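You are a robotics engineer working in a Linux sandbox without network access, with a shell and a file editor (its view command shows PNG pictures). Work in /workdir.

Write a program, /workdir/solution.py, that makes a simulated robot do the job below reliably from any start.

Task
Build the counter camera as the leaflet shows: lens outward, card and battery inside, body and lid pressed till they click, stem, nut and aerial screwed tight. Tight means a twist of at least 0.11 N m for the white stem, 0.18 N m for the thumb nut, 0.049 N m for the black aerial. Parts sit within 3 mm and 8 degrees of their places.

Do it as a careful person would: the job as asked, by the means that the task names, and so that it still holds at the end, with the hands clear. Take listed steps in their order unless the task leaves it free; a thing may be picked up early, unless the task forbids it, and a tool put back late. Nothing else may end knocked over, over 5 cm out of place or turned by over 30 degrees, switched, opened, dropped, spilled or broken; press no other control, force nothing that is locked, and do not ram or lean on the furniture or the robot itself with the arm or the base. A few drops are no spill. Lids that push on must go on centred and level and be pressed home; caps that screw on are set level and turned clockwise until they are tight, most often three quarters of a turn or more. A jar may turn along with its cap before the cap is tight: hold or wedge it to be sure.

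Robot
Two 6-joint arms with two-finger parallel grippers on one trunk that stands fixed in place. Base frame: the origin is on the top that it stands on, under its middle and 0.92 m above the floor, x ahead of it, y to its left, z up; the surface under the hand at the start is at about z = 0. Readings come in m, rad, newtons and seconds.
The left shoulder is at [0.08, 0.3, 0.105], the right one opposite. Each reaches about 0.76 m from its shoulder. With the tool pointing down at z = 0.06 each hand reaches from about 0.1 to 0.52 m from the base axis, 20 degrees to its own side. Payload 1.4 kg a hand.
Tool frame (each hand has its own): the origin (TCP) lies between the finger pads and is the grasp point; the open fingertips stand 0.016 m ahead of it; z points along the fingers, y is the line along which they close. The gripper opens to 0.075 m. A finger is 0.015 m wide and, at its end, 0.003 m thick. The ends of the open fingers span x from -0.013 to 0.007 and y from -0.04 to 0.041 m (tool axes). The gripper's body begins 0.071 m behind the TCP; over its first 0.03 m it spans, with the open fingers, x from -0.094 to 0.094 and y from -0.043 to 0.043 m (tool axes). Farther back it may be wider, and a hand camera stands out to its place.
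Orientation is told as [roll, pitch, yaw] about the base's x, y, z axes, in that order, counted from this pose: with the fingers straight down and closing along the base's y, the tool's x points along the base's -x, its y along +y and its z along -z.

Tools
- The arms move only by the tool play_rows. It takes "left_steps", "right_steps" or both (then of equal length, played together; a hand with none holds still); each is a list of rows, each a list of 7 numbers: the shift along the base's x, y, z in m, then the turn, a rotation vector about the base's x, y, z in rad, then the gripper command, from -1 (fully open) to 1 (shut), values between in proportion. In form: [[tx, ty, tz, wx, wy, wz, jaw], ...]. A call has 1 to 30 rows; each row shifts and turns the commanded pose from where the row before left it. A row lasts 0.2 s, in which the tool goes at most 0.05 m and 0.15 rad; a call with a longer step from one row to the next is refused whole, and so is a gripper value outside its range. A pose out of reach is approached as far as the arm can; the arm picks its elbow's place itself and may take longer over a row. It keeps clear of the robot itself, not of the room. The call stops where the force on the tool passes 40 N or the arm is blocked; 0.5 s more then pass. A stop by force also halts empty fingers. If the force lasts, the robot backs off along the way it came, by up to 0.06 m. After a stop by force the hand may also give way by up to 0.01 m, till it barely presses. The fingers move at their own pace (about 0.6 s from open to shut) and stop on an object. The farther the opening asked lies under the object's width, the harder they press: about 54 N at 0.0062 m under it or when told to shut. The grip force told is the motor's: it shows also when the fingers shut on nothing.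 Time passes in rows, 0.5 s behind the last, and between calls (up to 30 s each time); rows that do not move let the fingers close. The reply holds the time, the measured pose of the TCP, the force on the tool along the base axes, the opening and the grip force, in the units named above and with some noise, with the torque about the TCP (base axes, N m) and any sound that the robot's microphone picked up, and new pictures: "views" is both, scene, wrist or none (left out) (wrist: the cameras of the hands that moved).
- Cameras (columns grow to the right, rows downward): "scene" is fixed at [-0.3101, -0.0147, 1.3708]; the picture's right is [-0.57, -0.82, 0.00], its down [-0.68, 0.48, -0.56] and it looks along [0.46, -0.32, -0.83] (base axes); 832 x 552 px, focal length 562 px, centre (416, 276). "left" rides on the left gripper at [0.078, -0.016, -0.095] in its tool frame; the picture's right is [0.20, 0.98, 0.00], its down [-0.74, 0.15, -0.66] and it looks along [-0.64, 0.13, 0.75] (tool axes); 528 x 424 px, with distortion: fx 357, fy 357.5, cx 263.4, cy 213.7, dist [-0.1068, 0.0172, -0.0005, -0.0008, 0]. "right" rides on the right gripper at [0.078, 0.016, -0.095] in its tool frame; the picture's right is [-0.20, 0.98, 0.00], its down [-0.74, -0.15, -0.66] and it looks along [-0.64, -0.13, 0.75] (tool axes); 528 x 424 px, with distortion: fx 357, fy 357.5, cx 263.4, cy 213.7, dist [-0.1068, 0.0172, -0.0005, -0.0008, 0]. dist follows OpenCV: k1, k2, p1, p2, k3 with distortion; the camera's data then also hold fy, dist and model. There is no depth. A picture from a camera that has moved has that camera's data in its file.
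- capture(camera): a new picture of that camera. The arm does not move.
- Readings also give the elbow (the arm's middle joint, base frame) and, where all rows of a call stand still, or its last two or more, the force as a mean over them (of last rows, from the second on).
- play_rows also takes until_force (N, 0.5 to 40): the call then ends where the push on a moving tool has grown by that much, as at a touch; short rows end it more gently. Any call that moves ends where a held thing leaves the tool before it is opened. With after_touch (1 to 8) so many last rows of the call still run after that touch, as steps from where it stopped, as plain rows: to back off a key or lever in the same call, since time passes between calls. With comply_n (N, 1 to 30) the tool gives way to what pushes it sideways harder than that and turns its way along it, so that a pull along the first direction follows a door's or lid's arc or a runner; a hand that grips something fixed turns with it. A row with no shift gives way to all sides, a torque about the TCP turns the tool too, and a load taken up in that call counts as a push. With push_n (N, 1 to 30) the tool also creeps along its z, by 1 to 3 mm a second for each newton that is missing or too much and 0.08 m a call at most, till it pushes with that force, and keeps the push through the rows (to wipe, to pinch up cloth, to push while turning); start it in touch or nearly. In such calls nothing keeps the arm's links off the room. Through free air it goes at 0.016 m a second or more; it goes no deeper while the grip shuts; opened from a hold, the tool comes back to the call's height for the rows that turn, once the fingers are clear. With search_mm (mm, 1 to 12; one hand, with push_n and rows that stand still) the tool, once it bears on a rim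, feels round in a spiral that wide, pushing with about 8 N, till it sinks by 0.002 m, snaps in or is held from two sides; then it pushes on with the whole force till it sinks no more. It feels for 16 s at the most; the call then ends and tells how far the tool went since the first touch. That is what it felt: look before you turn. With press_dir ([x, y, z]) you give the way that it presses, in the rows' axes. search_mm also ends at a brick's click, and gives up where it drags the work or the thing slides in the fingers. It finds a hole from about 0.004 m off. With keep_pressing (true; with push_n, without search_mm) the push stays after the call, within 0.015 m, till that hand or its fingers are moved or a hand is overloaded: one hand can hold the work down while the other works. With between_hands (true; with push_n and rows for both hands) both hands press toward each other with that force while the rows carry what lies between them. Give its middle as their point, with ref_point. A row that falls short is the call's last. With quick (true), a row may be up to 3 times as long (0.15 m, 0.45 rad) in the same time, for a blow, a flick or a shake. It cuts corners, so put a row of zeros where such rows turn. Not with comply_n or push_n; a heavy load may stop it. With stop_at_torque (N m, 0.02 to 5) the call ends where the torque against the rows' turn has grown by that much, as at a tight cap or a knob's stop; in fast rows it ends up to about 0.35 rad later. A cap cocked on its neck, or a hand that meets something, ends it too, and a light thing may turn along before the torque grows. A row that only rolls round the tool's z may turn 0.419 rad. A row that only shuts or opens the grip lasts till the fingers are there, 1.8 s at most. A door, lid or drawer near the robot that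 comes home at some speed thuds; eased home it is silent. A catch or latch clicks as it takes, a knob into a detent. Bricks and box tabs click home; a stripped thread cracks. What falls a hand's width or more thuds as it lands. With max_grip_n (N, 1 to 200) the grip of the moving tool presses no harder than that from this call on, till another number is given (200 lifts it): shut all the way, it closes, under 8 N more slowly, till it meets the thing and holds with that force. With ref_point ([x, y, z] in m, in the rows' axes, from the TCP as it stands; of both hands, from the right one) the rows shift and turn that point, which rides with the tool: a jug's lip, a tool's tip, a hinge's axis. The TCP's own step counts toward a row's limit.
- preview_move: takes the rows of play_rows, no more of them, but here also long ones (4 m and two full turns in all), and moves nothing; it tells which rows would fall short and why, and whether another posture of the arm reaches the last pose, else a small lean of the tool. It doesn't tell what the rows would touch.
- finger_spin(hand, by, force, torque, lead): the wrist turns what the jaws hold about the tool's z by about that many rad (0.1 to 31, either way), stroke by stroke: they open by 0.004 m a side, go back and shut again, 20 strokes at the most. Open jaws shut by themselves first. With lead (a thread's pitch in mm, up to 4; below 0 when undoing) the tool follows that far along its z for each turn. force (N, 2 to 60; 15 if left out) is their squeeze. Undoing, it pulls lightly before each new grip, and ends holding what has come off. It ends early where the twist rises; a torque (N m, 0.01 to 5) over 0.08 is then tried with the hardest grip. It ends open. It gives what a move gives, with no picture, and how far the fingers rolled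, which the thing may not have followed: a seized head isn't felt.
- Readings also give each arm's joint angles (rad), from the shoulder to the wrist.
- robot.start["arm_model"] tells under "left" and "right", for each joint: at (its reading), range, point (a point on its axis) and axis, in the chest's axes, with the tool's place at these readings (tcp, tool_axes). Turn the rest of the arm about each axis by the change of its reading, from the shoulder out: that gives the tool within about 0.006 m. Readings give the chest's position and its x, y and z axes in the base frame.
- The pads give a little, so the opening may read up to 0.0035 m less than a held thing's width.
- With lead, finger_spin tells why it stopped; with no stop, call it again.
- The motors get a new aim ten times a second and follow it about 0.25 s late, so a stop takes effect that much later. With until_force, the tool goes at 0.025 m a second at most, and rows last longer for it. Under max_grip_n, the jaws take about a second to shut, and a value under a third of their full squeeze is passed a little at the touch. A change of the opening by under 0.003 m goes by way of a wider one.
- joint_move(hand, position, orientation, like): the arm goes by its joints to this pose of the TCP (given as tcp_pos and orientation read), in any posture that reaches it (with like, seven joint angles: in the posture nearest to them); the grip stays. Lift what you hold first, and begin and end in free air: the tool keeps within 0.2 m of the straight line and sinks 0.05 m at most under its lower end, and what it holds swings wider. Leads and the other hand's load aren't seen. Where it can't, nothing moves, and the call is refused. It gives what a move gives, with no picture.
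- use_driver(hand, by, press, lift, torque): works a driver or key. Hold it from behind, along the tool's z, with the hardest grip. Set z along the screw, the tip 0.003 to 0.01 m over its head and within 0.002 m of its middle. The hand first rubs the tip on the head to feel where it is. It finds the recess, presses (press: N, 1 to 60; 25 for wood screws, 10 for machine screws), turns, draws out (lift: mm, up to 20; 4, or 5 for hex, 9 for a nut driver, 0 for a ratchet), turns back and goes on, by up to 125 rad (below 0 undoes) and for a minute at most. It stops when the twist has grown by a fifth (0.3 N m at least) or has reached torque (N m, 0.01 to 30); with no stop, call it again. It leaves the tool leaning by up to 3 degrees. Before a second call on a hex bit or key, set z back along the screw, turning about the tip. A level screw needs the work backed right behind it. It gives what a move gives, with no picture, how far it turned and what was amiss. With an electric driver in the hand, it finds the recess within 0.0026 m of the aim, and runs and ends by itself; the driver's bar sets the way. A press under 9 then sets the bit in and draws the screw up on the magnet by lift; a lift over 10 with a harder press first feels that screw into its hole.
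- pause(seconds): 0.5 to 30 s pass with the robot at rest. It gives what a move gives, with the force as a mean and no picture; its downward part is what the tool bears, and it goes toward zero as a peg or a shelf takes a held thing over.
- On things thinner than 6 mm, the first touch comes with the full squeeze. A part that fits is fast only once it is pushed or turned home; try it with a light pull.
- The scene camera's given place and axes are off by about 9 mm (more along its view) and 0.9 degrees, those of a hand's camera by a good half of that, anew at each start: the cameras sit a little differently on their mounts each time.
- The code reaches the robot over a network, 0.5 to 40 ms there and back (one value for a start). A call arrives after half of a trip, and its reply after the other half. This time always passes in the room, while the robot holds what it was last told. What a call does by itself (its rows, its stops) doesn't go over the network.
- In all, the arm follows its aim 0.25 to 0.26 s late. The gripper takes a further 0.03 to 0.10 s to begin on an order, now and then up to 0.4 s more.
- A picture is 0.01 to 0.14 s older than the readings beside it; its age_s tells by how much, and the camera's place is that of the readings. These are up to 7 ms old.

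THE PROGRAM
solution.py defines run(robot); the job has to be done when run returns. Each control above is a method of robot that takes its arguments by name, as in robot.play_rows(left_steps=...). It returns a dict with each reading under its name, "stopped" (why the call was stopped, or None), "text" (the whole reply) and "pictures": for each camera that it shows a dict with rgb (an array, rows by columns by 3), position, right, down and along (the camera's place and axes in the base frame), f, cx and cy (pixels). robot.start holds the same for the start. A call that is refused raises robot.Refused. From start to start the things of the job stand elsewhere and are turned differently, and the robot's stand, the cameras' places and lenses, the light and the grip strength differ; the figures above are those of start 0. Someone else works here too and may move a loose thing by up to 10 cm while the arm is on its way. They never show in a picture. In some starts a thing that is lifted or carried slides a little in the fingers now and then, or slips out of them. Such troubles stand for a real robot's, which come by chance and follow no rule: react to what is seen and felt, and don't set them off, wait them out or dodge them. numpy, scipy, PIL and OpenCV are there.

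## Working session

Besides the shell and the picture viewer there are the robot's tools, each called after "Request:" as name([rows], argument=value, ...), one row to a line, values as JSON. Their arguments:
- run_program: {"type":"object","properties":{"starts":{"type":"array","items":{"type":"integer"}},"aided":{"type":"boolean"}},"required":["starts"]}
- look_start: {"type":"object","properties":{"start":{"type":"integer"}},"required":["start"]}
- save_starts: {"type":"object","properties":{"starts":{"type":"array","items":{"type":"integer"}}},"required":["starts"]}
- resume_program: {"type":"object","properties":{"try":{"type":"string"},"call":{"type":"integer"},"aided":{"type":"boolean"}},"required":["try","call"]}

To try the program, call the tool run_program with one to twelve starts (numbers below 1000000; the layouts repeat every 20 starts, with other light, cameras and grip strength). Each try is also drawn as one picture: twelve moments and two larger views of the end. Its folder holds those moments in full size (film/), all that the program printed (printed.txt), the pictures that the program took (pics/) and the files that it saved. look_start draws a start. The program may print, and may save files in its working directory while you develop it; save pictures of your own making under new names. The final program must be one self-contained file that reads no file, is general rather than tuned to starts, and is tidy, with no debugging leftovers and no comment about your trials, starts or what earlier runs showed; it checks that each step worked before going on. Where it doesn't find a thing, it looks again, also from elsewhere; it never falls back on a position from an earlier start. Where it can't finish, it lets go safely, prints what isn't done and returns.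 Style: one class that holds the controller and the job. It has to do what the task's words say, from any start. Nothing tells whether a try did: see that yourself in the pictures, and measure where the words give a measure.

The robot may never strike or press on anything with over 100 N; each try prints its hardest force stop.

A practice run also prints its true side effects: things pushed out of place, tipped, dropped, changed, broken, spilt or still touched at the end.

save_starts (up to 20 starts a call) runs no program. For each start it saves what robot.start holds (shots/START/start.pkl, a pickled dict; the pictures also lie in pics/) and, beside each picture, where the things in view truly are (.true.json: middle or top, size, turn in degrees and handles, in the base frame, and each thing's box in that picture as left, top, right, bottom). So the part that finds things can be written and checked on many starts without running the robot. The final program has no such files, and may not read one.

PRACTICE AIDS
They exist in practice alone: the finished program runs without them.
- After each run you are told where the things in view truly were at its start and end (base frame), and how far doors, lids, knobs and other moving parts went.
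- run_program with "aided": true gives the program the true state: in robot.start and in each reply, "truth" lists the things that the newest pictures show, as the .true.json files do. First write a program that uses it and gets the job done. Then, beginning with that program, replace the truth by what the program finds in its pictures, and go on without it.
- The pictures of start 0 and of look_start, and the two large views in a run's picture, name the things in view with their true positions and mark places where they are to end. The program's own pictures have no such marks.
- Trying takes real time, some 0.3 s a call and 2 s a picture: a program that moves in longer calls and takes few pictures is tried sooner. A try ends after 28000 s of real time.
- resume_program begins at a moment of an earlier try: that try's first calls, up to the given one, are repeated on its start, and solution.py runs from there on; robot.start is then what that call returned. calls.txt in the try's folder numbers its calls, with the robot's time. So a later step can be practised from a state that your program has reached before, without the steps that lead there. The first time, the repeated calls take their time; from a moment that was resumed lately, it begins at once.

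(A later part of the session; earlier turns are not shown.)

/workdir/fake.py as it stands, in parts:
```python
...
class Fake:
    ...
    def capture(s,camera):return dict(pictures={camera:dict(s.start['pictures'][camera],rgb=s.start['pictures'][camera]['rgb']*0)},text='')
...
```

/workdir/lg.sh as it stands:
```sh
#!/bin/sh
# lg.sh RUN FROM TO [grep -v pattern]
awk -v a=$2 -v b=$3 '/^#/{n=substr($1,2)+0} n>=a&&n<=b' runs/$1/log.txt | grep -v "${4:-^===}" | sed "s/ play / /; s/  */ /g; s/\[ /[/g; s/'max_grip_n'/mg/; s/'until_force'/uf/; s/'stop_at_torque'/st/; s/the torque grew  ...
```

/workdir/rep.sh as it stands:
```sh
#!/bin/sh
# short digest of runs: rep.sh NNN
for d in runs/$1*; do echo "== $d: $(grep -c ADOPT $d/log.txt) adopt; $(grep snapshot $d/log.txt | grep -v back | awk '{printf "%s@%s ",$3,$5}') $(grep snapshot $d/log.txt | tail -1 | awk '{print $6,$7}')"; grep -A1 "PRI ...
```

Request:
run_program(starts=[44,45,46,47,48,56,61,62], aided=true)

```text
start 44: the program ran to its end; ended at 1359 s after 879 calls; force stops 0; side effects: none; picture: runs/026_start44/film.png
truly, at the start (base frame, m): round black foot middle [0.391, -0.035, 0.017], turned 10.0 degrees; grey arm middle [0.231, 0.299, 0.022], turned 3.0 degrees; red memory card middle [0.165, -0.087, 0.024], turned -116.0 degrees; orange battery middle [0.267, 0.064, 0.029], turned -180.0 degrees; white stem middle [0.407, 0.27, 0.059], turned -92.0 degrees; thumb nut middle [0.562, 0.235, 0.008], turned 159.0 degrees; white camera body middle [0.444, -0.197, 0.036], turned -92.0 degrees; grey lid middle [0.283, -0.289, 0.012], turned -116.0 degrees; black aerial middle [0.405, 0.21, 0.052], turned -92.0 degrees; blue parts board middle [0.321, 0.243, 0.01], turned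 -92.0 degrees; green tray middle [0.527, -0.387, 0.008], turned -90.0 degrees; small green bag middle [0.298, -0.47, 0.049], its own corners [[0.194, -0.388, 0.049], [0.184, -0.538, 0.049], [0.384, -0.551, 0.048], [0.394, -0.401, 0.048]], 100% lying open; small red bag middle [0.296, -0.467, 0.045], its own corners [[0.187, -0.392, 0.044], [0.186, -0.542, 0.045], [0.386, -0.542, 0.044], [0.387, -0.392, 0.044]], 100% lying open; small red bag middle [0.297, -0.469, 0.041], its own corners [[0.187, -0.394, 0.041], [0.188, -0.544, 0.041], [0.388, -0.544, 0.04], [0.387, -0.394, 0.04]], 100% lying open; small blue bag middle [0.294, -0.468, 0.037], its own corners [[0.185, -0.394, 0.037], [0.185, -0.544, 0.036], [0.385, -0.543, 0.036], [0.385, -0.393, 0.036]], 100% lying open; small red bag middle [0.293, -0.465, 0.033], its own corners [[0.178, -0.399, 0.032], [0.189, -0.548, 0.032], [0.389, -0.533, 0.032], [0.377, -0.384, 0.032]], 100% lying open
truly, at the end (base frame, m): round black foot middle [0.391, -0.035, 0.017], turned 9.0 degrees; grey arm middle [0.348, -0.042, 0.104], turned -81.0 degrees; white stem middle [0.391, -0.035, 0.073], turned -149.0 degrees; thumb nut middle [0.391, -0.035, 0.119], turned 141.0 degrees; white camera body middle [0.317, -0.047, 0.139], turned -80.0 degrees; grey lid middle [0.308, -0.049, 0.178], turned -80.0 degrees; black aerial middle [0.345, -0.042, 0.209], turned -61.0 degrees; small green bag middle [0.298, -0.47, 0.049], its own corners [[0.194, -0.388, 0.049], [0.184, -0.538, 0.049], [0.384, -0.551, 0.048], [0.394, -0.401, 0.048]], 100% lying open; small red bag middle [0.296, -0.467, 0.045], its own corners [[0.187, -0.392, 0.044], [0.186, -0.542, 0.045], [0.386, -0.542, 0.044], [0.387, -0.392, 0.044]], 100% lying open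; small red bag middle [0.294, -0.481, 0.051], its own corners [[0.19, -0.398, 0.051], [0.179, -0.547, 0.051], [0.379, -0.562, 0.05], [0.389, -0.412, 0.051]], 100% lying open; small red bag middle [0.297, -0.469, 0.041], its own corners [[0.187, -0.394, 0.041], [0.188, -0.544, 0.041], [0.388, -0.544, 0.04], [0.387, -0.394, 0.04]], 100% lying open; small green bag middle [0.296, -0.48, 0.043], its own corners [[0.18, -0.415, 0.043], [0.193, -0.564, 0.042], [0.392, -0.548, 0.042], [0.38, -0.398, 0.042]], 100% lying open; small blue bag middle [0.294, -0.468, 0.037], its own corners [[0.185, -0.394, 0.037], [0.185, -0.544, 0.036], [0.385, -0.543, 0.036], [0.385, -0.393, 0.036]], 100% lying open; small red bag middle [0.293, -0.465, 0.033], its own corners [[0.178, -0.399, 0.032], [0.189, -0.548, 0.032], [0.389, -0.533, 0.032], [0.377, -0.384, 0.032]], 100% lying open; flat brown box middle [0.286, -0.474, 0.015], turned -90.0 degrees; blue parts board middle [0.321, 0.243, 0.01], turned -92.0 degrees
truly, parts that move: spares drawer slides from 0 (shut) to 250 (open) mm: 0 at the start, 0 to 0 on the way, 0 at the end; stationery drawer slides from 0 (shut) to 250 (open) mm: 0 at the start, 0 to 0 on the way, 0 at the end
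The camera is built.

start 45: the program ran to its end; ended at 741 s after 469 calls; force stops 0; side effects: none; picture: runs/026_start45/film.png
truly, at the start (base frame, m): round black foot middle [0.293, 0.109, 0.017], turned -75.0 degrees; grey arm middle [0.137, 0.134, 0.007], turned -127.0 degrees; orange battery middle [0.103, -0.032, 0.029], turned 31.0 degrees; white stem middle [0.38, 0.323, 0.059], turned -97.0 degrees; thumb nut middle [0.326, 0.454, 0.008], turned -86.0 degrees; white camera body middle [0.4, -0.084, 0.036], turned -97.0 degrees; grey lid middle [0.232, -0.209, 0.012], turned 153.0 degrees; black aerial middle [0.373, 0.263, 0.052], turned -97.0 degrees; green tray middle [0.477, -0.287, 0.008], turned -90.0 degrees; blue parts board middle [0.292, 0.303, 0.01], turned -97.0 degrees; small green bag middle [0.248, -0.37, 0.049], its own corners [[0.144, -0.288, 0.049], [0.134, -0.438, 0.049], [0.334, -0.451, 0.048], [0.344, -0.301, 0.048]], 100% lying open; small red bag middle [0.246, -0.367, 0.045], its own corners [[0.137, -0.292, 0.044], [0.136, -0.442, 0.045], [0.336, -0.442, 0.044], [0.337, -0.292, 0.044]], 100% lying open; small blue bag middle [0.246, -0.38, 0.047], its own corners [[0.14, -0.3, 0.047], [0.133, -0.45, 0.047], [0.333, -0.459, 0.046], [0.34, -0.309, 0.046]], 100% lying open; small red bag middle [0.244, -0.381, 0.051], its own corners [[0.14, -0.298, 0.051], [0.129, -0.447, 0.051], [0.329, -0.462, 0.05], [0.339, -0.312, 0.051]], 100% lying open; small green bag middle [0.246, -0.38, 0.043], its own corners [[0.13, -0.315, 0.043], [0.143, -0.464, 0.042], [0.342, -0.448, 0.042], [0.33, -0.298, 0.042]], 100% lying open; small blue bag middle [0.244, -0.381, 0.039], its own corners [[0.139, -0.299,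 0.039], [0.13, -0.449, 0.038], [0.329, -0.462, 0.038], [0.339, -0.312, 0.038]], 100% lying open
truly, at the end (base frame, m): round black foot middle [0.292, 0.11, 0.017], turned -76.0 degrees; grey arm middle [0.251, 0.124, 0.104], turned -109.0 degrees; thumb nut middle [0.292, 0.11, 0.119], turned -147.0 degrees; white camera body middle [0.221, 0.134, 0.139], turned -108.0 degrees; grey lid middle [0.232, -0.209, 0.012], turned 153.0 degrees; black aerial middle [0.373, 0.263, 0.052], turned -97.0 degrees; small green bag middle [0.248, -0.37, 0.049], its own corners [[0.144, -0.288, 0.049], [0.134, -0.438, 0.049], [0.334, -0.451, 0.048], [0.344, -0.301, 0.048]], 100% lying open; small red bag middle [0.244, -0.381, 0.051], its own corners [[0.14, -0.298, 0.051], [0.129, -0.447, 0.051], [0.329, -0.462, 0.05], [0.339, -0.312, 0.051]], 100% lying open; small blue bag middle [0.246, -0.38, 0.047], its own corners [[0.14, -0.3, 0.047], [0.133, -0.45, 0.047], [0.333, -0.459, 0.046], [0.34, -0.309, 0.046]], 100% lying open; small red bag middle [0.246, -0.367, 0.045], its own corners [[0.137, -0.292, 0.044], [0.136, -0.442, 0.045], [0.336, -0.442, 0.044], [0.337, -0.292, 0.044]], 100% lying open; small green bag middle [0.246, -0.38, 0.043], its own corners [[0.13, -0.315, 0.043], [0.143, -0.464, 0.042], [0.342, -0.448, 0.042], [0.33, -0.298, 0.042]], 100% lying open; small blue bag middle [0.244, -0.381, 0.039], its own corners [[0.139, -0.299, 0.039], [0.13, -0.449, 0.038], [0.329, -0.462, 0.038], [0.339, -0.312, 0.038]], 100% lying open; small green bag middle [0.242, -0.378, 0.035], its own corners [[0.127, -0.311, 0.034], [0.139, -0.461, 0.034], [0.339, -0.445, 0.034], [0.327, -0.296, 0.034]], 100% lying open; blue parts board middle [0.292, 0.303, 0.01], turned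 -97.0 degrees; green tray middle [0.477, -0.287, 0.008], turned -90.0 degrees; blue tray middle [0.477, -0.474, 0.008], turned -90.0 degrees
truly, parts that move: spares drawer slides from 0 (shut) to 250 (open) mm: 0 at the start, 0 to 0 on the way, 0 at the end; stationery drawer slides from 0 (shut) to 250 (open) mm: 0 at the start, 0 to 0 on the way, 0 at the end
Giving up: too many setbacks. Not done: battery, lid, aerial

start 46: the program ran to its end; ended at 1348 s after 904 calls; force stops 0; side effects: none; picture: runs/026_start46/film.png
truly, at the start (base frame, m): round black foot middle [0.377, -0.007, 0.017], turned -113.0 degrees; grey arm middle [0.228, 0.314, 0.016], turned -157.0 degrees; red memory card middle [0.269, -0.167, 0.024], turned -115.0 degrees; orange battery middle [0.205, -0.036, 0.029], turned 166.0 degrees; white stem middle [0.411, 0.275, 0.059], turned -82.0 degrees; thumb nut middle [0.248, 0.076, 0.008], turned 178.0 degrees; white camera body middle [0.425, -0.207, 0.036], turned 38.0 degrees; grey lid middle [0.19, -0.287, 0.012], turned -179.0 degrees; black aerial middle [0.419, 0.216, 0.052], turned -82.0 degrees; blue parts board middle [0.331, 0.234, 0.01], turned -82.0 degrees; blue parts block middle [0.293, -0.178, 0.01], turned -115.0 degrees; green tray middle [0.527, -0.387, 0.008], turned -90.0 degrees; small green bag middle [0.298, -0.47, 0.049], its own corners [[0.194, -0.388, 0.049], [0.184, -0.538, 0.049], [0.384, -0.551, 0.048], [0.394, -0.401, 0.048]], 100% lying open; small red bag middle [0.296, -0.467, 0.045], its own corners [[0.187, -0.392, 0.044], [0.186, -0.542, 0.045], [0.386, -0.542, 0.044], [0.387, -0.392, 0.044]], 100% lying open; small red bag middle [0.297, -0.469, 0.041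], its own corners [[0.187, -0.394, 0.041], [0.188, -0.544, 0.041], [0.388, -0.544, 0.04], [0.387, -0.394, 0.04]], 100% lying open; small blue bag middle [0.294, -0.468, 0.037], its own corners [[0.185, -0.394, 0.037], [0.185, -0.544, 0.036], [0.385, -0.543, 0.036], [0.385, -0.393, 0.036]], 100% lying open
truly, at the end (base frame, m): grey arm middle [0.338, 0.013, 0.104], turned -118.0 degrees; thumb nut middle [0.376, -0.007, 0.119], turned 155.0 degrees; white camera body middle [0.31, 0.028, 0.139], turned -117.0 degrees; grey lid middle [0.302, 0.032, 0.177], turned -117.0 degrees; black aerial middle [0.335, 0.015, 0.209], turned -47.0 degrees; small green bag middle [0.298, -0.47, 0.049], its own corners [[0.194, -0.388, 0.049], [0.184, -0.538, 0.049], [0.384, -0.551, 0.048], [0.394, -0.401, 0.048]], 100% lying open; small red bag middle [0.296, -0.467, 0.045], its own corners [[0.187, -0.392, 0.044], [0.186, -0.542, 0.045], [0.386, -0.542, 0.044], [0.387, -0.392, 0.044]], 100% lying open; small red bag middle [0.294, -0.481, 0.051], its own corners [[0.19, -0.398, 0.051], [0.179, -0.547, 0.051], [0.379, -0.562, 0.05], [0.389, -0.412, 0.051]], 100% lying open; small red bag middle [0.297, -0.469, 0.041], its own corners [[0.187, -0.394, 0.041], [0.188, -0.544, 0.041], [0.388, -0.544, 0.04], [0.387, -0.394, 0.04]], 100% lying open; small green bag middle [0.296, -0.48, 0.043], its own corners [[0.18, -0.415, 0.043], [0.193, -0.564, 0.042], [0.392, -0.548, 0.042], [0.38, -0.398, 0.042]], 100% lying open; small blue bag middle [0.294, -0.468, 0.037], its own corners [[0.185, -0.394, 0.037], [0.185, -0.544, 0.036], [0.385, -0.543, 0.036], [0.385, -0.393, 0.036]], 100% lying open; small red bag middle [0.293, -0.465, 0.033], its own corners [[0.178, -0.399, 0.032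], [0.189, -0.548, 0.032], [0.389, -0.533, 0.032], [0.377, -0.384, 0.032]], 100% lying open; flat brown box middle [0.286, -0.474, 0.015], turned -90.0 degrees; blue parts board middle [0.331, 0.234, 0.01], turned -82.0 degrees; blue parts block middle [0.291, -0.177, 0.01], turned -115.0 degrees; green tray middle [0.527, -0.387, 0.008], turned -90.0 degrees
truly, parts that move: spares drawer slides from 0 (shut) to 250 (open) mm: 0 at the start, 0 to 0 on the way, 0 at the end; stationery drawer slides from 0 (shut) to 250 (open) mm: 0 at the start, 0 to 0 on the way, 0 at the end
The camera is built.

start 47: the program ran to its end; ended at 1261 s after 913 calls; force stops 0; side effects: none; picture: runs/026_start47/film.png
truly, at the start (base frame, m): round black foot middle [0.317, 0.051, 0.017], turned -68.0 degrees; grey arm middle [0.288, 0.228, 0.015], turned -100.0 degrees; red memory card middle [0.264, -0.103, 0.024], turned -117.0 degrees; orange battery middle [0.179, 0.035, 0.029], turned -133.0 degrees; white stem middle [0.419, 0.274, 0.059], turned -113.0 degrees; thumb nut middle [0.519, 0.283, 0.008], turned 104.0 degrees; white camera body middle [0.475, -0.042, 0.036], turned 5.0 degrees; grey lid middle [0.469, 0.123, 0.012], turned -83.0 degrees; black aerial middle [0.396, 0.218, 0.052], turned -113.0 degrees; blue parts board middle [0.329, 0.279, 0.01], turned -113.0 degrees; small green bag middle [0.298, -0.42, 0.049], its own corners [[0.194, -0.338, 0.049], [0.184, -0.488, 0.049], [0.384, -0.501, 0.048], [0.394, -0.351, 0.048]], 100% lying open; small red bag middle [0.296, -0.417, 0.045], its own corners [[0.187, -0.342, 0.044], [0.186, -0.492, 0.045], [0.386, -0.492, 0.044], [0.387, -0.342, 0.044]], 100% lying open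; green tray middle [0.527, -0.337, 0.008], turned -90.0 degrees; small blue bag middle [0.294, -0.418, 0.037], its own corners [[0.185, -0.344, 0.037], [0.185, -0.494, 0.036], [0.385, -0.493, 0.036], [0.385, -0.343, 0.036]], 100% lying open; small red bag middle [0.293, -0.415, 0.033], its own corners [[0.178, -0.349, 0.032], [0.189, -0.498, 0.032], [0.389, -0.483, 0.032], [0.377, -0.334, 0.032]], 100% lying open; small red bag middle [0.294, -0.431, 0.051], its own corners [[0.19, -0.348, 0.051], [0.179, -0.497, 0.051], [0.379, -0.512, 0.05], [0.389, -0.362, 0.051]], 100% lying open
truly, at the end (base frame, m): round black foot middle [0.317, 0.052, 0.017], turned -68.0 degrees; grey arm middle [0.315, 0.008, 0.104], turned -4.0 degrees; white stem middle [0.317, 0.052, 0.073], turned -158.0 degrees; thumb nut middle [0.317, 0.052, 0.119], turned -26.0 degrees; white camera body middle [0.313, -0.024, 0.139], turned -3.0 degrees; grey lid middle [0.312, -0.033, 0.177], turned -3.0 degrees; black aerial middle [0.314, 0.005, 0.209], turned -79.0 degrees; small green bag middle [0.298, -0.42, 0.049], its own corners [[0.194, -0.338, 0.049], [0.184, -0.488, 0.049], [0.384, -0.501, 0.048], [0.394, -0.351, 0.048]], 100% lying open; small red bag middle [0.294, -0.431, 0.051], its own corners [[0.19, -0.348, 0.051], [0.179, -0.497, 0.051], [0.379, -0.512, 0.05], [0.389, -0.362, 0.051]], 100% lying open; small red bag middle [0.296, -0.417, 0.045], its own corners [[0.187, -0.342, 0.044], [0.186, -0.492, 0.045], [0.386, -0.492, 0.044], [0.387, -0.342, 0.044]], 100% lying open; small red bag middle [0.297, -0.419, 0.041], its own corners [[0.187, -0.344, 0.041], [0.188, -0.494, 0.041], [0.388, -0.494, 0.04], [0.387, -0.344, 0.04]], 100% lying open; small green bag middle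 [0.296, -0.43, 0.043], its own corners [[0.18, -0.365, 0.043], [0.193, -0.514, 0.042], [0.392, -0.498, 0.042], [0.38, -0.348, 0.042]], 100% lying open; small blue bag middle [0.294, -0.418, 0.037], its own corners [[0.185, -0.344, 0.037], [0.185, -0.494, 0.036], [0.385, -0.493, 0.036], [0.385, -0.343, 0.036]], 100% lying open; small red bag middle [0.293, -0.415, 0.033], its own corners [[0.178, -0.349, 0.032], [0.189, -0.498, 0.032], [0.389, -0.483, 0.032], [0.377, -0.334, 0.032]], 100% lying open; flat brown box middle [0.286, -0.424, 0.015], turned -90.0 degrees; blue parts board middle [0.329, 0.278, 0.01], turned -113.0 degrees
truly, parts that move: spares drawer slides from 0 (shut) to 250 (open) mm: 0 at the start, 0 to 0 on the way, 0 at the end; stationery drawer slides from 0 (shut) to 250 (open) mm: 0 at the start, 0 to 0 on the way, 0 at the end
The camera is built.

start 48: the program ran to its end; ended at 1136 s after 732 calls; force stops 0; side effects: none; picture: runs/026_start48/film.png
truly, at the start (base frame, m): round black foot middle [0.195, 0.018, 0.017], turned -160.0 degrees; grey arm middle [0.371, 0.116, 0.013], turned 1.0 degrees; orange battery middle [0.345, -0.03, 0.029], turned 30.0 degrees; white stem middle [0.447, 0.229, 0.059], turned -85.0 degrees; thumb nut middle [0.528, 0.319, 0.008], turned -129.0 degrees; white camera body middle [0.456, -0.095, 0.036], turned -132.0 degrees; grey lid middle [0.328, -0.099, 0.012], turned -134.0 degrees; black aerial middle [0.452, 0.169, 0.052], turned -85.0 degrees; blue parts board middle [0.365, 0.192, 0.01], turned -85.0 degrees; green tray middle [0.527, -0.387, 0.008], turned -90.0 degrees; blue parts block middle [0.254, -0.201, 0.01], turned -77.0 degrees; small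 green bag middle [0.298, -0.47, 0.049], its own corners [[0.194, -0.388, 0.049], [0.184, -0.538, 0.049], [0.384, -0.551, 0.048], [0.394, -0.401, 0.048]], 100% lying open; small red bag middle [0.296, -0.467, 0.045], its own corners [[0.187, -0.392, 0.044], [0.186, -0.542, 0.045], [0.386, -0.542, 0.044], [0.387, -0.392, 0.044]], 100% lying open; small red bag middle [0.297, -0.469, 0.041], its own corners [[0.187, -0.394, 0.041], [0.188, -0.544, 0.041], [0.388, -0.544, 0.04], [0.387, -0.394, 0.04]], 100% lying open; small blue bag middle [0.294, -0.468, 0.037], its own corners [[0.185, -0.394, 0.037], [0.185, -0.544, 0.036], [0.385, -0.543, 0.036], [0.385, -0.393, 0.036]], 100% lying open; small red bag middle [0.293, -0.465, 0.033], its own corners [[0.178, -0.399, 0.032], [0.189, -0.548, 0.032], [0.389, -0.533, 0.032], [0.377, -0.384, 0.032]], 100% lying open
truly, at the end (base frame, m): round black foot middle [0.195, 0.018, 0.017], turned -160.0 degrees; grey arm middle [0.218, -0.02, 0.104], turned 30.0 degrees; white stem middle [0.195, 0.018, 0.073], turned -89.0 degrees; thumb nut middle [0.195, 0.018, 0.119], turned 91.0 degrees; white camera body middle [0.234, -0.048, 0.139], turned 31.0 degrees; grey lid middle [0.238, -0.055, 0.178], turned -149.0 degrees; black aerial middle [0.219, -0.023, 0.209], turned 168.0 degrees; small green bag middle [0.298, -0.47, 0.049], its own corners [[0.194, -0.388, 0.049], [0.184, -0.538, 0.049], [0.384, -0.551, 0.048], [0.394, -0.401, 0.048]], 100% lying open; small red bag middle [0.296, -0.467, 0.045], its own corners [[0.187, -0.392, 0.044], [0.186, -0.542, 0.045], [0.386, -0.542, 0.044], [0.387, -0.392, 0.044]], 100% lying open; small red bag middle [0.294, -0.481, 0.051], its own corners [[0.19, -0.398, 0.051], [0.179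, -0.547, 0.051], [0.379, -0.562, 0.05], [0.389, -0.412, 0.051]], 100% lying open; small blue bag middle [0.296, -0.48, 0.047], its own corners [[0.19, -0.4, 0.047], [0.183, -0.55, 0.047], [0.383, -0.559, 0.046], [0.39, -0.409, 0.046]], 100% lying open; small red bag middle [0.297, -0.469, 0.041], its own corners [[0.187, -0.394, 0.041], [0.188, -0.544, 0.041], [0.388, -0.544, 0.04], [0.387, -0.394, 0.04]], 100% lying open; small blue bag middle [0.294, -0.468, 0.037], its own corners [[0.185, -0.394, 0.037], [0.185, -0.544, 0.036], [0.385, -0.543, 0.036], [0.385, -0.393, 0.036]], 100% lying open; small green bag middle [0.296, -0.48, 0.043], its own corners [[0.18, -0.415, 0.043], [0.193, -0.564, 0.042], [0.392, -0.548, 0.042], [0.38, -0.398, 0.042]], 100% lying open; small red bag middle [0.293, -0.465, 0.033], its own corners [[0.178, -0.399, 0.032], [0.189, -0.548, 0.032], [0.389, -0.533, 0.032], [0.377, -0.384, 0.032]], 100% lying open; small blue bag middle [0.294, -0.481, 0.039], its own corners [[0.189, -0.399, 0.039], [0.18, -0.549, 0.038], [0.379, -0.562, 0.038], [0.389, -0.412, 0.038]], 100% lying open
truly, parts that move: stationery drawer slides from 0 (shut) to 250 (open) mm: 0 at the start, 0 to 0 on the way, 0 at the end; spares drawer slides from 0 (shut) to 250 (open) mm: 0 at the start, 0 to 0 on the way, 0 at the end
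The camera is built.

start 56: the program ran to its end; ended at 1378 s after 928 calls; force stops 0; side effects: none; picture: runs/026_start56/film.png
truly, at the start (base frame, m): round black foot middle [0.335, 0.026, 0.017], turned -92.0 degrees; grey arm middle [0.272, 0.186, 0.023], turned 64.0 degrees; red memory card middle [0.278, -0.238, 0.024], turned -78.0 degrees; orange battery middle [0.116, -0.11, 0.029], turned -96.0 degrees; white stem middle [0.404, 0.259, 0.059], turned -74.0 degrees; thumb nut middle [0.506, 0.22, 0.008], turned -108.0 degrees; white camera body middle [0.427, -0.096, 0.036], turned -61.0 degrees; grey lid middle [0.217, 0.052, 0.012], turned -60.0 degrees; black aerial middle [0.42, 0.201, 0.052], turned -74.0 degrees; blue parts block middle [0.303, -0.233, 0.01], turned -78.0 degrees; blue parts board middle [0.33, 0.206, 0.01], turned -74.0 degrees; green tray middle [0.527, -0.387, 0.008], turned -90.0 degrees; small green bag middle [0.298, -0.47, 0.049], its own corners [[0.194, -0.388, 0.049], [0.184, -0.538, 0.049], [0.384, -0.551, 0.048], [0.394, -0.401, 0.048]], 100% lying open; small red bag middle [0.296, -0.467, 0.045], its own corners [[0.187, -0.392, 0.044], [0.186, -0.542, 0.045], [0.386, -0.542, 0.044], [0.387, -0.392, 0.044]], 100% lying open; small red bag middle [0.297, -0.469, 0.041], its own corners [[0.187, -0.394, 0.041], [0.188, -0.544, 0.041], [0.388, -0.544, 0.04], [0.387, -0.394, 0.04]], 100% lying open; small blue bag middle [0.294, -0.468, 0.037], its own corners [[0.185, -0.394, 0.037], [0.185, -0.544, 0.036], [0.385, -0.543, 0.036], [0.385, -0.393, 0.036]], 100% lying open
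truly, at the end (base frame, m): round black foot middle [0.335, 0.026, 0.017], turned -93.0 degrees; grey arm middle [0.308, -0.009, 0.104], turned -38.0 degrees; white stem middle [0.335, 0.026, 0.073], turned -55.0 degrees; thumb nut middle [0.335, 0.026, 0.119], turned 105.0 degrees; white camera body middle [0.289, -0.034, 0.139], turned -37.0 degrees; grey lid middle [0.284, -0.041, 0.178], turned -37.0 degrees; black aerial middle [0.306, -0.011, 0.209], turned -45.0 degrees; small green bag middle [0.298, -0.47, 0.049], its own corners [[0.194, -0.388, 0.049], [0.184, -0.538, 0.049], [0.384, -0.551, 0.048], [0.394, -0.401, 0.048]], 100% lying open; small red bag middle [0.296, -0.467, 0.045], its own corners [[0.187, -0.392, 0.044], [0.186, -0.542, 0.045], [0.386, -0.542, 0.044], [0.387, -0.392, 0.044]], 100% lying open; small red bag middle [0.294, -0.481, 0.051], its own corners [[0.19, -0.398, 0.051], [0.179, -0.547, 0.051], [0.379, -0.562, 0.05], [0.389, -0.412, 0.051]], 100% lying open; small blue bag middle [0.296, -0.48, 0.047], its own corners [[0.19, -0.4, 0.047], [0.183, -0.55, 0.047], [0.383, -0.559, 0.046], [0.39, -0.409, 0.046]], 100% lying open; small red bag middle [0.297, -0.469, 0.041], its own corners [[0.187, -0.394, 0.041], [0.188, -0.544, 0.041], [0.388, -0.544, 0.04], [0.387, -0.394, 0.04]], 100% lying open; small green bag middle [0.296, -0.48, 0.043], its own corners [[0.18, -0.415, 0.043], [0.193, -0.564, 0.042], [0.392, -0.548, 0.042], [0.38, -0.398, 0.042]], 100% lying open; small red bag middle [0.293, -0.465, 0.033], its own corners [[0.178, -0.399, 0.032], [0.189, -0.548, 0.032], [0.389, -0.533, 0.032], [0.377, -0.384, 0.032]], 100% lying open; small blue bag middle [0.294, -0.481, 0.039], its own corners [[0.189, -0.399, 0.039], [0.18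, -0.549, 0.038], [0.379, -0.562, 0.038], [0.389, -0.412, 0.038]], 100% lying open; blue parts block middle [0.303, -0.232, 0.01], turned -78.0 degrees
truly, parts that move: stationery drawer slides from 0 (shut) to 250 (open) mm: 0 at the start, 0 to 0 on the way, 0 at the end; spares drawer slides from 0 (shut) to 250 (open) mm: 0 at the start, 0 to 0 on the way, 0 at the end
The camera is built.

start 61: the program ran to its end; ended at 1397 s after 873 calls; force stops 0; side effects: none; picture: runs/026_start61/film.png
truly, at the start (base frame, m): round black foot middle [0.35, 0.02, 0.017], turned -90.0 degrees; grey arm middle [0.22, 0.256, 0.015], turned 95.0 degrees; orange battery middle [0.461, -0.004, 0.029], turned 64.0 degrees; white stem middle [0.45, 0.261, 0.059], turned -93.0 degrees; thumb nut middle [0.232, -0.072, 0.008], turned 66.0 degrees; white camera body middle [0.443, -0.161, 0.036], turned -115.0 degrees; grey lid middle [0.112, -0.016, 0.012], turned 112.0 degrees; black aerial middle [0.446, 0.202, 0.052], turned -93.0 degrees; blue parts board middle [0.363, 0.236, 0.01], turned -93.0 degrees; green tray middle [0.527, -0.387, 0.008], turned -90.0 degrees; blue parts block middle [0.272, -0.169, 0.01], turned -56.0 degrees; small green bag middle [0.298, -0.47, 0.049], its own corners [[0.194, -0.388, 0.049], [0.184, -0.538, 0.049], [0.384, -0.551, 0.048], [0.394, -0.401, 0.048]], 100% lying open; small red bag middle [0.296, -0.467, 0.045], its own corners [[0.187, -0.392, 0.044], [0.186, -0.542, 0.045], [0.386, -0.542, 0.044], [0.387, -0.392, 0.044]], 100% lying open; small red bag middle [0.297, -0.469, 0.041], its own corners [[0.187, -0.394, 0.041], [0.188, -0.544, 0.041], [0.388, -0.544, 0.04], [0.387, -0.394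, 0.04]], 100% lying open; small blue bag middle [0.294, -0.468, 0.037], its own corners [[0.185, -0.394, 0.037], [0.185, -0.544, 0.036], [0.385, -0.543, 0.036], [0.385, -0.393, 0.036]], 100% lying open; small red bag middle [0.293, -0.465, 0.033], its own corners [[0.178, -0.399, 0.032], [0.189, -0.548, 0.032], [0.389, -0.533, 0.032], [0.377, -0.384, 0.032]], 100% lying open
truly, at the end (base frame, m): round black foot middle [0.35, 0.02, 0.017], turned -90.0 degrees; grey arm middle [0.313, -0.005, 0.104], turned -57.0 degrees; orange battery middle [0.461, -0.004, 0.029], turned 64.0 degrees; white stem middle [0.35, 0.02, 0.073], turned -77.0 degrees; thumb nut middle [0.35, 0.02, 0.119], turned 40.0 degrees; white camera body middle [0.294, -0.014, 0.147], turned -53.0 degrees; grey lid middle [0.112, -0.016, 0.012], turned 112.0 degrees; black aerial middle [0.446, 0.202, 0.052], turned -93.0 degrees; small green bag middle [0.298, -0.47, 0.049], its own corners [[0.194, -0.388, 0.049], [0.184, -0.538, 0.049], [0.384, -0.551, 0.048], [0.394, -0.401, 0.048]], 100% lying open; small red bag middle [0.296, -0.467, 0.045], its own corners [[0.187, -0.392, 0.044], [0.186, -0.542, 0.045], [0.386, -0.542, 0.044], [0.387, -0.392, 0.044]], 100% lying open; small red bag middle [0.294, -0.481, 0.051], its own corners [[0.19, -0.398, 0.051], [0.179, -0.547, 0.051], [0.379, -0.562, 0.05], [0.389, -0.412, 0.051]], 100% lying open; small blue bag middle [0.296, -0.48, 0.047], its own corners [[0.19, -0.4, 0.047], [0.183, -0.55, 0.047], [0.383, -0.559, 0.046], [0.39, -0.409, 0.046]], 100% lying open; small red bag middle [0.297, -0.469, 0.041], its own corners [[0.187, -0.394, 0.041], [0.188, -0.544, 0.041], [0.388, -0.544, 0.04], [0.387, -0.394, 0.04]], 100% lying open; small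 blue bag middle [0.294, -0.468, 0.037], its own corners [[0.185, -0.394, 0.037], [0.185, -0.544, 0.036], [0.385, -0.543, 0.036], [0.385, -0.393, 0.036]], 100% lying open; small green bag middle [0.296, -0.48, 0.043], its own corners [[0.18, -0.415, 0.043], [0.193, -0.564, 0.042], [0.392, -0.548, 0.042], [0.38, -0.398, 0.042]], 100% lying open; small red bag middle [0.293, -0.465, 0.033], its own corners [[0.178, -0.399, 0.032], [0.189, -0.548, 0.032], [0.389, -0.533, 0.032], [0.377, -0.384, 0.032]], 100% lying open
truly, parts that move: spares drawer slides from 0 (shut) to 250 (open) mm: 0 at the start, 0 to 0 on the way, 0 at the end; stationery drawer slides from 0 (shut) to 250 (open) mm: 0 at the start, 0 to 0 on the way, 0 at the end
Giving up: too many setbacks. Not done: body, card, battery, lid, aerial

start 62: the program ran to its end; ended at 1086 s after 722 calls; force stops 0; side effects: none; picture: runs/026_start62/film.png
truly, at the start (base frame, m): round black foot middle [0.348, 0.098, 0.017], turned 89.0 degrees; grey arm middle [0.337, 0.355, 0.007], turned 83.0 degrees; red memory card middle [0.228, -0.127, 0.024], turned -100.0 degrees; orange battery middle [0.146, -0.123, 0.029], turned 154.0 degrees; white stem middle [0.385, 0.275, 0.059], turned -90.0 degrees; thumb nut middle [0.17, 0.122, 0.008], turned -82.0 degrees; white camera body middle [0.419, -0.078, 0.036], turned -34.0 degrees; grey lid middle [0.259, -0.051, 0.012], turned 180.0 degrees; black aerial middle [0.385, 0.215, 0.052], turned -90.0 degrees; green tray middle [0.477, -0.337, 0.008], turned -90.0 degrees; blue parts board middle [0.3, 0.245, 0.01], turned -90.0 degrees; small green bag middle [0.248, -0.42, 0.049], its own corners [[0.144, -0.338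, 0.049], [0.134, -0.488, 0.049], [0.334, -0.501, 0.048], [0.344, -0.351, 0.048]], 100% lying open; small red bag middle [0.246, -0.417, 0.045], its own corners [[0.137, -0.342, 0.044], [0.136, -0.492, 0.045], [0.336, -0.492, 0.044], [0.337, -0.342, 0.044]], 100% lying open; small blue bag middle [0.244, -0.418, 0.037], its own corners [[0.135, -0.344, 0.037], [0.135, -0.494, 0.036], [0.335, -0.493, 0.036], [0.335, -0.343, 0.036]], 100% lying open; small red bag middle [0.243, -0.415, 0.033], its own corners [[0.128, -0.349, 0.032], [0.139, -0.498, 0.032], [0.339, -0.483, 0.032], [0.327, -0.334, 0.032]], 100% lying open; small red bag middle [0.244, -0.431, 0.051], its own corners [[0.14, -0.348, 0.051], [0.129, -0.497, 0.051], [0.329, -0.512, 0.05], [0.339, -0.362, 0.051]], 100% lying open
truly, at the end (base frame, m): round black foot middle [0.348, 0.098, 0.017], turned 89.0 degrees; grey arm middle [0.339, 0.055, 0.104], turned -12.0 degrees; white stem middle [0.348, 0.098, 0.073], turned -149.0 degrees; thumb nut middle [0.348, 0.098, 0.119], turned -5.0 degrees; white camera body middle [0.333, 0.024, 0.139], turned -11.0 degrees; grey lid middle [0.331, 0.015, 0.178], turned 169.0 degrees; black aerial middle [0.338, 0.052, 0.209], turned -131.0 degrees; small green bag middle [0.248, -0.42, 0.049], its own corners [[0.144, -0.338, 0.049], [0.134, -0.488, 0.049], [0.334, -0.501, 0.048], [0.344, -0.351, 0.048]], 100% lying open; small red bag middle [0.244, -0.431, 0.051], its own corners [[0.14, -0.348, 0.051], [0.129, -0.497, 0.051], [0.329, -0.512, 0.05], [0.339, -0.362, 0.051]], 100% lying open; small red bag middle [0.246, -0.417, 0.045], its own corners [[0.137, -0.342, 0.044], [0.136, -0.492, 0.045], [0.336, -0.492, 0.044], [0.337, -0.342, 0.044]], 100%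 lying open; small blue bag middle [0.244, -0.418, 0.037], its own corners [[0.135, -0.344, 0.037], [0.135, -0.494, 0.036], [0.335, -0.493, 0.036], [0.335, -0.343, 0.036]], 100% lying open; small red bag middle [0.243, -0.415, 0.033], its own corners [[0.128, -0.349, 0.032], [0.139, -0.498, 0.032], [0.339, -0.483, 0.032], [0.327, -0.334, 0.032]], 100% lying open; flat brown box middle [0.236, -0.424, 0.015], turned -90.0 degrees; blue parts board middle [0.3, 0.245, 0.01], turned -90.0 degrees; green tray middle [0.477, -0.337, 0.008], turned -90.0 degrees; blue tray middle [0.477, -0.524, 0.008], turned -90.0 degrees
truly, parts that move: spares drawer slides from 0 (shut) to 250 (open) mm: 0 at the start, 0 to 0 on the way, 0 at the end; stationery drawer slides from 0 (shut) to 250 (open) mm: 0 at the start, 0 to 0 on the way, 0 at the end
The camera is built.
```

```bash
cd /workdir; ./rep.sh 026; grep "^FINAL\|^BEARINGS\|^TAP\|^REARM\|^SWING" runs/026*/log.txt | sed 's/runs.026_start//; s/.log.txt//' | awk -F: '{if($1!=p){printf "\n%s: ",$1;p=$1} printf "%s; ",$2}'
```

```text
== runs/026_start44: 14 adopt; stem@115 arm@234 nut@305 body@490 card@528 battery@563 lid@621 aerial@664 secure@875  t1349 cpu257
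PRINT The camera is built. 

523 snap 1;614 pop 0;618 snap 1;656 snap 2;717 pop 1;873 snap 2;
== runs/026_start45: 13 adopt; stem@48 arm@154 nut@199 body@387 card@425 battery@455  t734 cpu132
the fingers missed the arm @ 165 no hand gets the battery to its seat @ 455 no hand gets the battery to its seat @ 458 no hand gets the battery to its seat @ 460 no hand gets the battery to its seat @ 462 no hand gets the battery to its seat @ 464 no hand gets the battery to its seat @ 466 no hand gets the battery to its seat @ 468 PRINT Giving up: too many setbacks. Not done: battery, lid, aerial 

420 snap 1;
== runs/026_start46: 12 adopt; stem@102 arm@227 nut@258 body@465 card@555 battery@591 lid@666 aerial@729 secure@900  t1339 cpu223
the body did not click @ 526 PRINT The camera is built. 

517 snap 1;527 pop 0;550 snap 1;648 pop 0;658 snap 1;727 snap 2;777 pop 1;890 snap 2;
== runs/026_start47: 12 adopt; stem@32 arm@229 nut@271 body@477 card@514 battery@549 lid@722 aerial@766 secure@909  t1252 cpu188
the fingers missed the nut @ 414 the battery did not go into its seat @ 672 PRINT The camera is built. 

509 snap 1;696 pop 0;720 snap 1;764 snap 2;809 pop 1;904 snap 2;
== runs/026_start48: 12 adopt; stem@42 arm@151 nut@183 body@369 card@425 battery@455 lid@488 aerial@535 secure@728  t1121 cpu173
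PRINT The camera is built. 

420 snap 1;527 snap 2;562 pop 1;723 snap 2;
== runs/026_start56: 15 adopt; stem@38 arm@186 nut@217 body@385 card@551 battery@583 lid@646 aerial@694 secure@924  t1370 cpu214
the body did not click @ 428 the body did not click @ 483 the body did not click @ 519 the right arm found no free way @ 594 PRINT The camera is built. 

419 snap 1;429 pop 0;474 snap 1;484 pop 0;510 snap 1;520 pop 0;546 snap 1;686 snap 2;728 pop 1;919 snap 2;
== runs/026_start61: 20 adopt; stem@201 arm@317 nut@370 body@544  t1394 cpu267
the body did not click @ 585 a latch did not take @ 662 the body was not where it had been seen @ 675 the body was not where it had been seen @ 681 a latch did not take @ 681 the body was not where it had been seen @ 686 the body was not where it had been seen @ 691 the body was not where it had been seen @ 697 a latch did not take @ 697 a latch did not take @ 748 a latch did not take @ 786 a latch did not take @ 830 a latch did not take @ 872 PRINT Giving up: too many setbacks. Not done: body, card, battery, lid, aerial 

586 pop -1;612 snap 0;654 pop -1;722 snap 0;741 pop -1;
== runs/026_start62: 12 adopt; stem@46 arm@158 nut@183 body@373 card@417 battery@455 lid@509 aerial@555 secure@718  t1078 cpu166
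PRINT The camera is built. 

412 snap 1;547 snap 2;615 pop 1;713 snap 2;

44: TAP 650 lid; TAP 862 body; BEARINGS [-78.7 -78.5 -78.5 -81.  -81.2 -80.9 -80.9]; FINAL foot 9 stem-foot -158 arm-stem 68 nut-stem -70 aerial-body 19; 
46: TAP 654 body; TAP 718 lid; TAP 884 body; BEARINGS [-120.9 -120.8 -120.6 -117.8 -117.8 -117.7 -117.7]; FINAL foot -113 stem-foot -37 arm-stem 32 nut-stem -55 aerial-body 70; 
47: TAP 713 body; TAP 755 lid; TAP 896 body; BEARINGS [-3.  -3.1 -3.5 -4.2 -4.  -3.  -3.2]; FINAL foot -68 stem-foot -90 arm-stem 154 nut-stem 132 aerial-body -76; 
48: TAP 521 lid; TAP 716 body; BEARINGS [30.3 29.9 30.  30.  30.  30.  29.9]; FINAL foot -160 stem-foot 71 arm-stem 119 nut-stem -180 aerial-body 137; 
56: TAP 680 lid; TAP 911 body; BEARINGS [-36.7 -37.1 -37.1 -36.8 -36.9 -36.5 -36.5]; FINAL foot -93 stem-foot 38 arm-stem 17 nut-stem 160 aerial-body -8; 
61: TAP 617 body; TAP 629 body; REARM 639 body 0.005; TAP 662 body; TAP 673 body; REARM 675 body 0.005; TAP 681 body; TAP 686 body; REARM 691 body 0.005; TAP 697 body; TAP 711 body; REARM 724 body 0.005; TAP 748 body; TAP 759 body; REARM 769 body 0.005; TAP 786 body; TAP 798 body; REARM 810 body 0.005; TAP 830 body; TAP 841 body; REARM 853 body 0.005; 
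62: TAP 541 lid; TAP 705 body; BEARINGS [-10.7 -10.7 -10.9 -11.5 -11.4 -11.  -11.1]; FINAL foot 89 stem-foot 122 arm-stem 137 nut-stem 144 aerial-body -120; 
```

```bash
cd /workdir; W=200 ./lg.sh 026_start61 556 664 "^===\|look" | cut -c1-130 | awk 'NR<=58 || NR>82'
```

```text
#556 r n1 [433.5 -167.4 42.2] F[-1 -1 -2] M-0.01 w72.3 g0 
#557 r n1 [434 -167.2 44.4] F[-1 0 1] M-0.01 w55.5 g43 {mg: 45} 
#558 r n4 [430.8 -168.1 76.6] F[1 0 -2] M0.03 w55.5 g44 
#559 r n14 [281.3 -27.2 184.2] F[-1 0 -0] M0.02 w55.5 g42 
#561 l n7 [299.7 65.6 264 ] F[2 0 0] M0.02 w75.3 g0 
#564 r n6 [279.3 -24.5 159.8] F[2 2 1] M0.01 w55.5 g43 
#565 r n1 [279.5 -23.6 161.1] F[1 1 -1] M0.00 w55.5 g43 
#566 r n1 [280.1 -22.3 163.1] F[0 -0 -1] M-0.01 w55.5 g43 
#569 r n2 [280.8 -21.4 163.2] F[0 1 -0] M0.00 w55.5 g43 
#570 r n1 [281 -22.7 161 ] F[1 1 -0] M0.02 w55.5 g43 
#571 r n1 [280.9 -24 160.4] F[1 2 -1] M-0.02 w55.5 g43 
#572 r n1 [281.4 -23.5 160.9] F[-0 -0 -2] M0.00 w55.5 g43 
#575 r n4 [281.7 -22.6 156.7] F[0 -1 1] M-0.04 w55.5 g42 
#576 r n6 [280.8 -23.7 149.9] F[1 2 2] M0.02 w55.5 g43 
FEEL 574 body [-0.7 0.3 11.5 2.1 2.5 0 ] True 2 -> [0.5 -1.4 0.5]
#579 r n2 [281.7 -23 149.5] F[-0 1 5] M-0.03 w55.5 g43 
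#580 r n4 [281.2 -23.6 148.4] F[-0 -0 7] M0.03 w55.5 g43 
#581 r n4 [279.7 -24.8 146.9] F[-1 1 10] M-0.03 w55.5 g43 
#582 r n3 [278.3 -24.6 146.4] F[1 0 12] M0.07 w55.5 g43 
#583 r n3 [277.1 -24.9 145.5] F[-0 1 17] M0.04 w55.5 g42 
#584 r n2 [277.1 -25.7 144.3] F[-0 1 17] M0.03 w55.5 g42 
#585 r n17 [279.9 -23.3 149.3] F[0 -1 2] M-0.13 w55.5 g43 
PRINT Setback: the body did not click
#586 r n4 [277.8 -25.9 172.2] F[-1 -2 -3] M0.06 w55.5 g42 heard: pop
HEARD 586 ['pop'] -1
#587 r n1 [277.9 -25.4 181.6] F[-1 -3 -3] M0.00 w55.5 g42 
#588 l n19 [330.2 369.4 237.8] F[0 0 -0] M0.03 w75.3 g0 
#589 r n3 [279.8 -22.9 182.2] F[1 0 -0] M-0.02 w55.5 g43 
#591 l n18 [284.2 75.1 224.8] F[-1 1 1] M-0.01 w75.3 g0 
#594 r n6 [278.5 -25.5 159.7] F[0 0 -0] M-0.02 w55.5 g43 
#595 r n1 [279.1 -24.9 161.5] F[-0 1 -1] M0.00 w55.5 g42 
#596 r n1 [280.8 -22.6 164 ] F[-1 -1 -2] M0.05 w55.5 g43 
#599 r n1 [281.2 -20.8 163 ] F[0 1 -0] M0.02 w55.5 g42 
#600 r n1 [280.9 -22.9 161 ] F[-0 -2 -2] M0.02 w55.5 g43 
#601 r n1 [282.3 -24.5 160.8] F[1 -1 -2] M0.04 w55.5 g43 
#602 r n1 [281.2 -24.7 160.5] F[0 0 -2] M0.01 w55.5 g42 
#605 r n1 [281.1 -23.6 161 ] F[-0 -0 -2] M0.00 w55.5 g43 
#606 r n1 [281 -23.7 161 ] F[-0 0 -2] M-0.03 w55.5 g43 
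#607 r n1 [281 -23.1 161 ] F[2 2 0] M0.07 w55.5 g43 
#608 r n4 [280.9 -23.1 153.2] F[0 0 -0] M0.06 w55.5 g43 
FEEL 607 body [0.2 0.1 11.4 -4.1 0.6 -3.2] True 1 -> [0.2 -0.1 3.6]
#609 r n3 [281.1 -23.1 150.6] F[2 1 3] M0.03 w55.5 g43 {uf: 12} 
#612 r n4 [280.5 -23.6 148.6] F[-1 -1 1] M-0.05 w55.5 g43 heard: snap
HEARD 612 ['snap'] 0
#613 r n4 [281.2 -23.7 149.6] F[0 0 0] M-0.06 w55.5 g43 
#614 r n1 [281.2 -24.1 148.1] F[-1 -1 -0] M-0.01 w62.5 g0 
#615 r n5 [280 -24.3 195.1] F[-2 -2 -2] M-0.01 w62.5 g0 
TAP 617 body
#618 l n18 [331.9 369.9 238 ] F[-0 -0 -0] M-0.01 w75.3 g0 
#619 r n3 [311.1 -28.9 211.5] F[-0 -1 -1] M-0.01 w62.5 g0 
#620 r n1 [311.2 -28.6 211.1] F[0 0 0] M0.01 w0.0 g1 
#622 r n4 [311.8 -28.6 174.1] F[1 2 1] M-0.02 w0.0 g0 
#624 r n1 [311.8 -27.8 172.7] F[1 0 4] M-0.03 w0.0 g0 
#625 r n4 [311.5 -28.2 172.1] F[-2 -2 0] M0.03 w0.0 g0 
#626 r n3 [311.2 -28.4 171.3] F[-2 -2 6] M0.04 w0.0 g0 
#627 r n3 [311.1 -29 170.5] F[-1 -1 7] M-0.01 w0.0 g0 
#628 r n8 [312 -28.3 173 ] F[0 2 2] M0.03 w0.0 g0 
#629 r n4 [310.9 -28.6 210.5] F[-1 -1 -2] M0.01 w0.0 g0 
HEARD 654 ['pop'] -1
#655 r n1 [289.9 -9.9 173.2] F[-1 -1 -2] M0.01 w55.6 g33 
#656 r n6 [281.7 -18.4 153.1] F[-1 -2 2] M0.03 w55.6 g33 
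#657 r n2 [281.3 -18.4 153 ] F[1 0 4] M-0.02 w55.6 g33 
#658 r n2 [281.3 -19.2 152.4] F[-0 0 8] M-0.05 w55.6 g32 
#659 r n2 [280.7 -19.3 151.7] F[1 2 12] M-0.02 w55.6 g33 
#660 r n7 [281.1 -18.6 153.6] F[0 -0 1] M-0.03 w55.6 g32 
#661 r n1 [281.4 -18.8 153.6] F[0 -1 -0] M0.01 w65.7 g0 
#662 r n5 [280.7 -18.9 196.5] F[-1 -2 -3] M-0.01 w65.7 g0 
PRINT Setback: a latch did not take
TAP 662 body
#663 r n4 [309.8 -26.3 212 ] F[0 2 2] M0.07 w65.7 g0 
#664 r n1 [310.9 -27.6 212.7] F[-1 -0 -0] M-0.03 w0.2 g42 
```

```bash
cd /workdir; sed -n '574,588p' runs/026_start61/calls.txt | cut -c1-200; cat > solution.py <<'E'
import time
def run(robot):
    print(repr(robot.start['text'][-300:]))
    t=time.process_time()
    for h in ('right','left'):
        r=robot.capture(camera=h);print(h,[k for k in r if k!='pictures'],repr(r['text'][:400]))
        t=time.process_time()
        while time.process_time()-t<.5:pass
    r=robot.pause(seconds=1);print(repr(r['text'][-200:]))
E
```

```text
574 1010.8 s capture
575 1012.4 s play_rows
576 1014.1 s play_rows
577 1014.1 s capture
578 1014.5 s capture
579 1016.3 s play_rows
580 1017.6 s play_rows
581 1019.0 s play_rows
582 1020.1 s play_rows
583 1021.2 s play_rows
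584 1022.2 s play_rows
585 1026.1 s play_rows
586 1027.6 s play_rows
587 1028.3 s play_rows
588 1032.8 s play_rows
```

Request:
resume_program(try="026_start61", call=576)

```text
start 61: the program ran to its end; ended at 1017 s after 3 calls; force stops 0; side effects: cam body is still touched; picture: runs/027_start61/film.png
truly, at the start (base frame, m): round black foot middle [0.35, 0.02, 0.017], turned -90.0 degrees; grey arm middle [0.22, 0.256, 0.015], turned 95.0 degrees; orange battery middle [0.461, -0.004, 0.029], turned 64.0 degrees; white stem middle [0.45, 0.261, 0.059], turned -93.0 degrees; thumb nut middle [0.232, -0.072, 0.008], turned 66.0 degrees; white camera body middle [0.443, -0.161, 0.036], turned -115.0 degrees; grey lid middle [0.112, -0.016, 0.012], turned 112.0 degrees; black aerial middle [0.446, 0.202, 0.052], turned -93.0 degrees; blue parts board middle [0.363, 0.236, 0.01], turned -93.0 degrees; green tray middle [0.527, -0.387, 0.008], turned -90.0 degrees; blue parts block middle [0.272, -0.169, 0.01], turned -56.0 degrees; small green bag middle [0.298, -0.47, 0.049], its own corners [[0.194, -0.388, 0.049], [0.184, -0.538, 0.049], [0.384, -0.551, 0.048], [0.394, -0.401, 0.048]], 100% lying open; small red bag middle [0.296, -0.467, 0.045], its own corners [[0.187, -0.392, 0.044], [0.186, -0.542, 0.045], [0.386, -0.542, 0.044], [0.387, -0.392, 0.044]], 100% lying open; small red bag middle [0.297, -0.469, 0.041], its own corners [[0.187, -0.394, 0.041], [0.188, -0.544, 0.041], [0.388, -0.544, 0.04], [0.387, -0.394, 0.04]], 100% lying open; small blue bag middle [0.294, -0.468, 0.037], its own corners [[0.185, -0.394, 0.037], [0.185, -0.544, 0.036], [0.385, -0.543, 0.036], [0.385, -0.393, 0.036]], 100% lying open; small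 red bag middle [0.293, -0.465, 0.033], its own corners [[0.178, -0.399, 0.032], [0.189, -0.548, 0.032], [0.389, -0.533, 0.032], [0.377, -0.384, 0.032]], 100% lying open
truly, at the end (base frame, m): round black foot middle [0.35, 0.02, 0.017], turned -90.0 degrees; grey arm middle [0.314, -0.005, 0.104], turned -56.0 degrees; orange battery middle [0.461, -0.004, 0.029], turned 64.0 degrees; white stem middle [0.35, 0.02, 0.073], turned -77.0 degrees; thumb nut middle [0.35, 0.02, 0.119], turned 40.0 degrees; white camera body middle [0.288, -0.022, 0.139], turned -56.0 degrees; grey lid middle [0.112, -0.016, 0.012], turned 112.0 degrees; black aerial middle [0.446, 0.202, 0.052], turned -93.0 degrees; blue parts block middle [0.272, -0.169, 0.01], turned -56.0 degrees; blue parts board middle [0.363, 0.236, 0.01], turned -93.0 degrees; camera leaflet middle [0.621, -0.061, 0.133], turned -93.0 degrees; spares drawer middle [0.042, 0.09, -0.092], slid to 0.0 (shut 0.0, open 0.25)
truly, parts that move: spares drawer slides from 0 (shut) to 250 (open) mm: 0 at the start, 0 to 0 on the way, 0 at the end; stationery drawer slides from 0 (shut) to 250 (open) mm: 0 at the start, 0 to 0 on the way, 0 at the end
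"ht_gripper_force: 42.9\nright_joint angles: [0.939, -0.017, 0.0, 1.709, 0.878, 1.693, 0.398]\nright_elbow: [0.0674, -0.2889, 0.3672]\nright joints allow a turn about the tool's z of: [1.571, -2.618]\nchest position: [0.0001, 0.0001, 0.1051]\nchest axes: [[1.0, 0.0, 0.0], [0.0, 1.0, 0.0], [0.0, 0.0, 1.0]]"
right ['stopped', 'text', 'taken'] 'taken'
left ['stopped', 'text', 'taken'] 'taken'
'angles: [0.937, -0.017, 0.0, 1.712, 0.873, 1.693, 0.398]\nright_elbow: [0.0693, -0.2851, 0.3678]\nchest position: [0.0001, 0.0001, 0.1051]\nchest axes: [[1.0, 0.0, 0.0], [0.0, 1.0, 0.0], [0.0, 0.0, 1.0]]'
```

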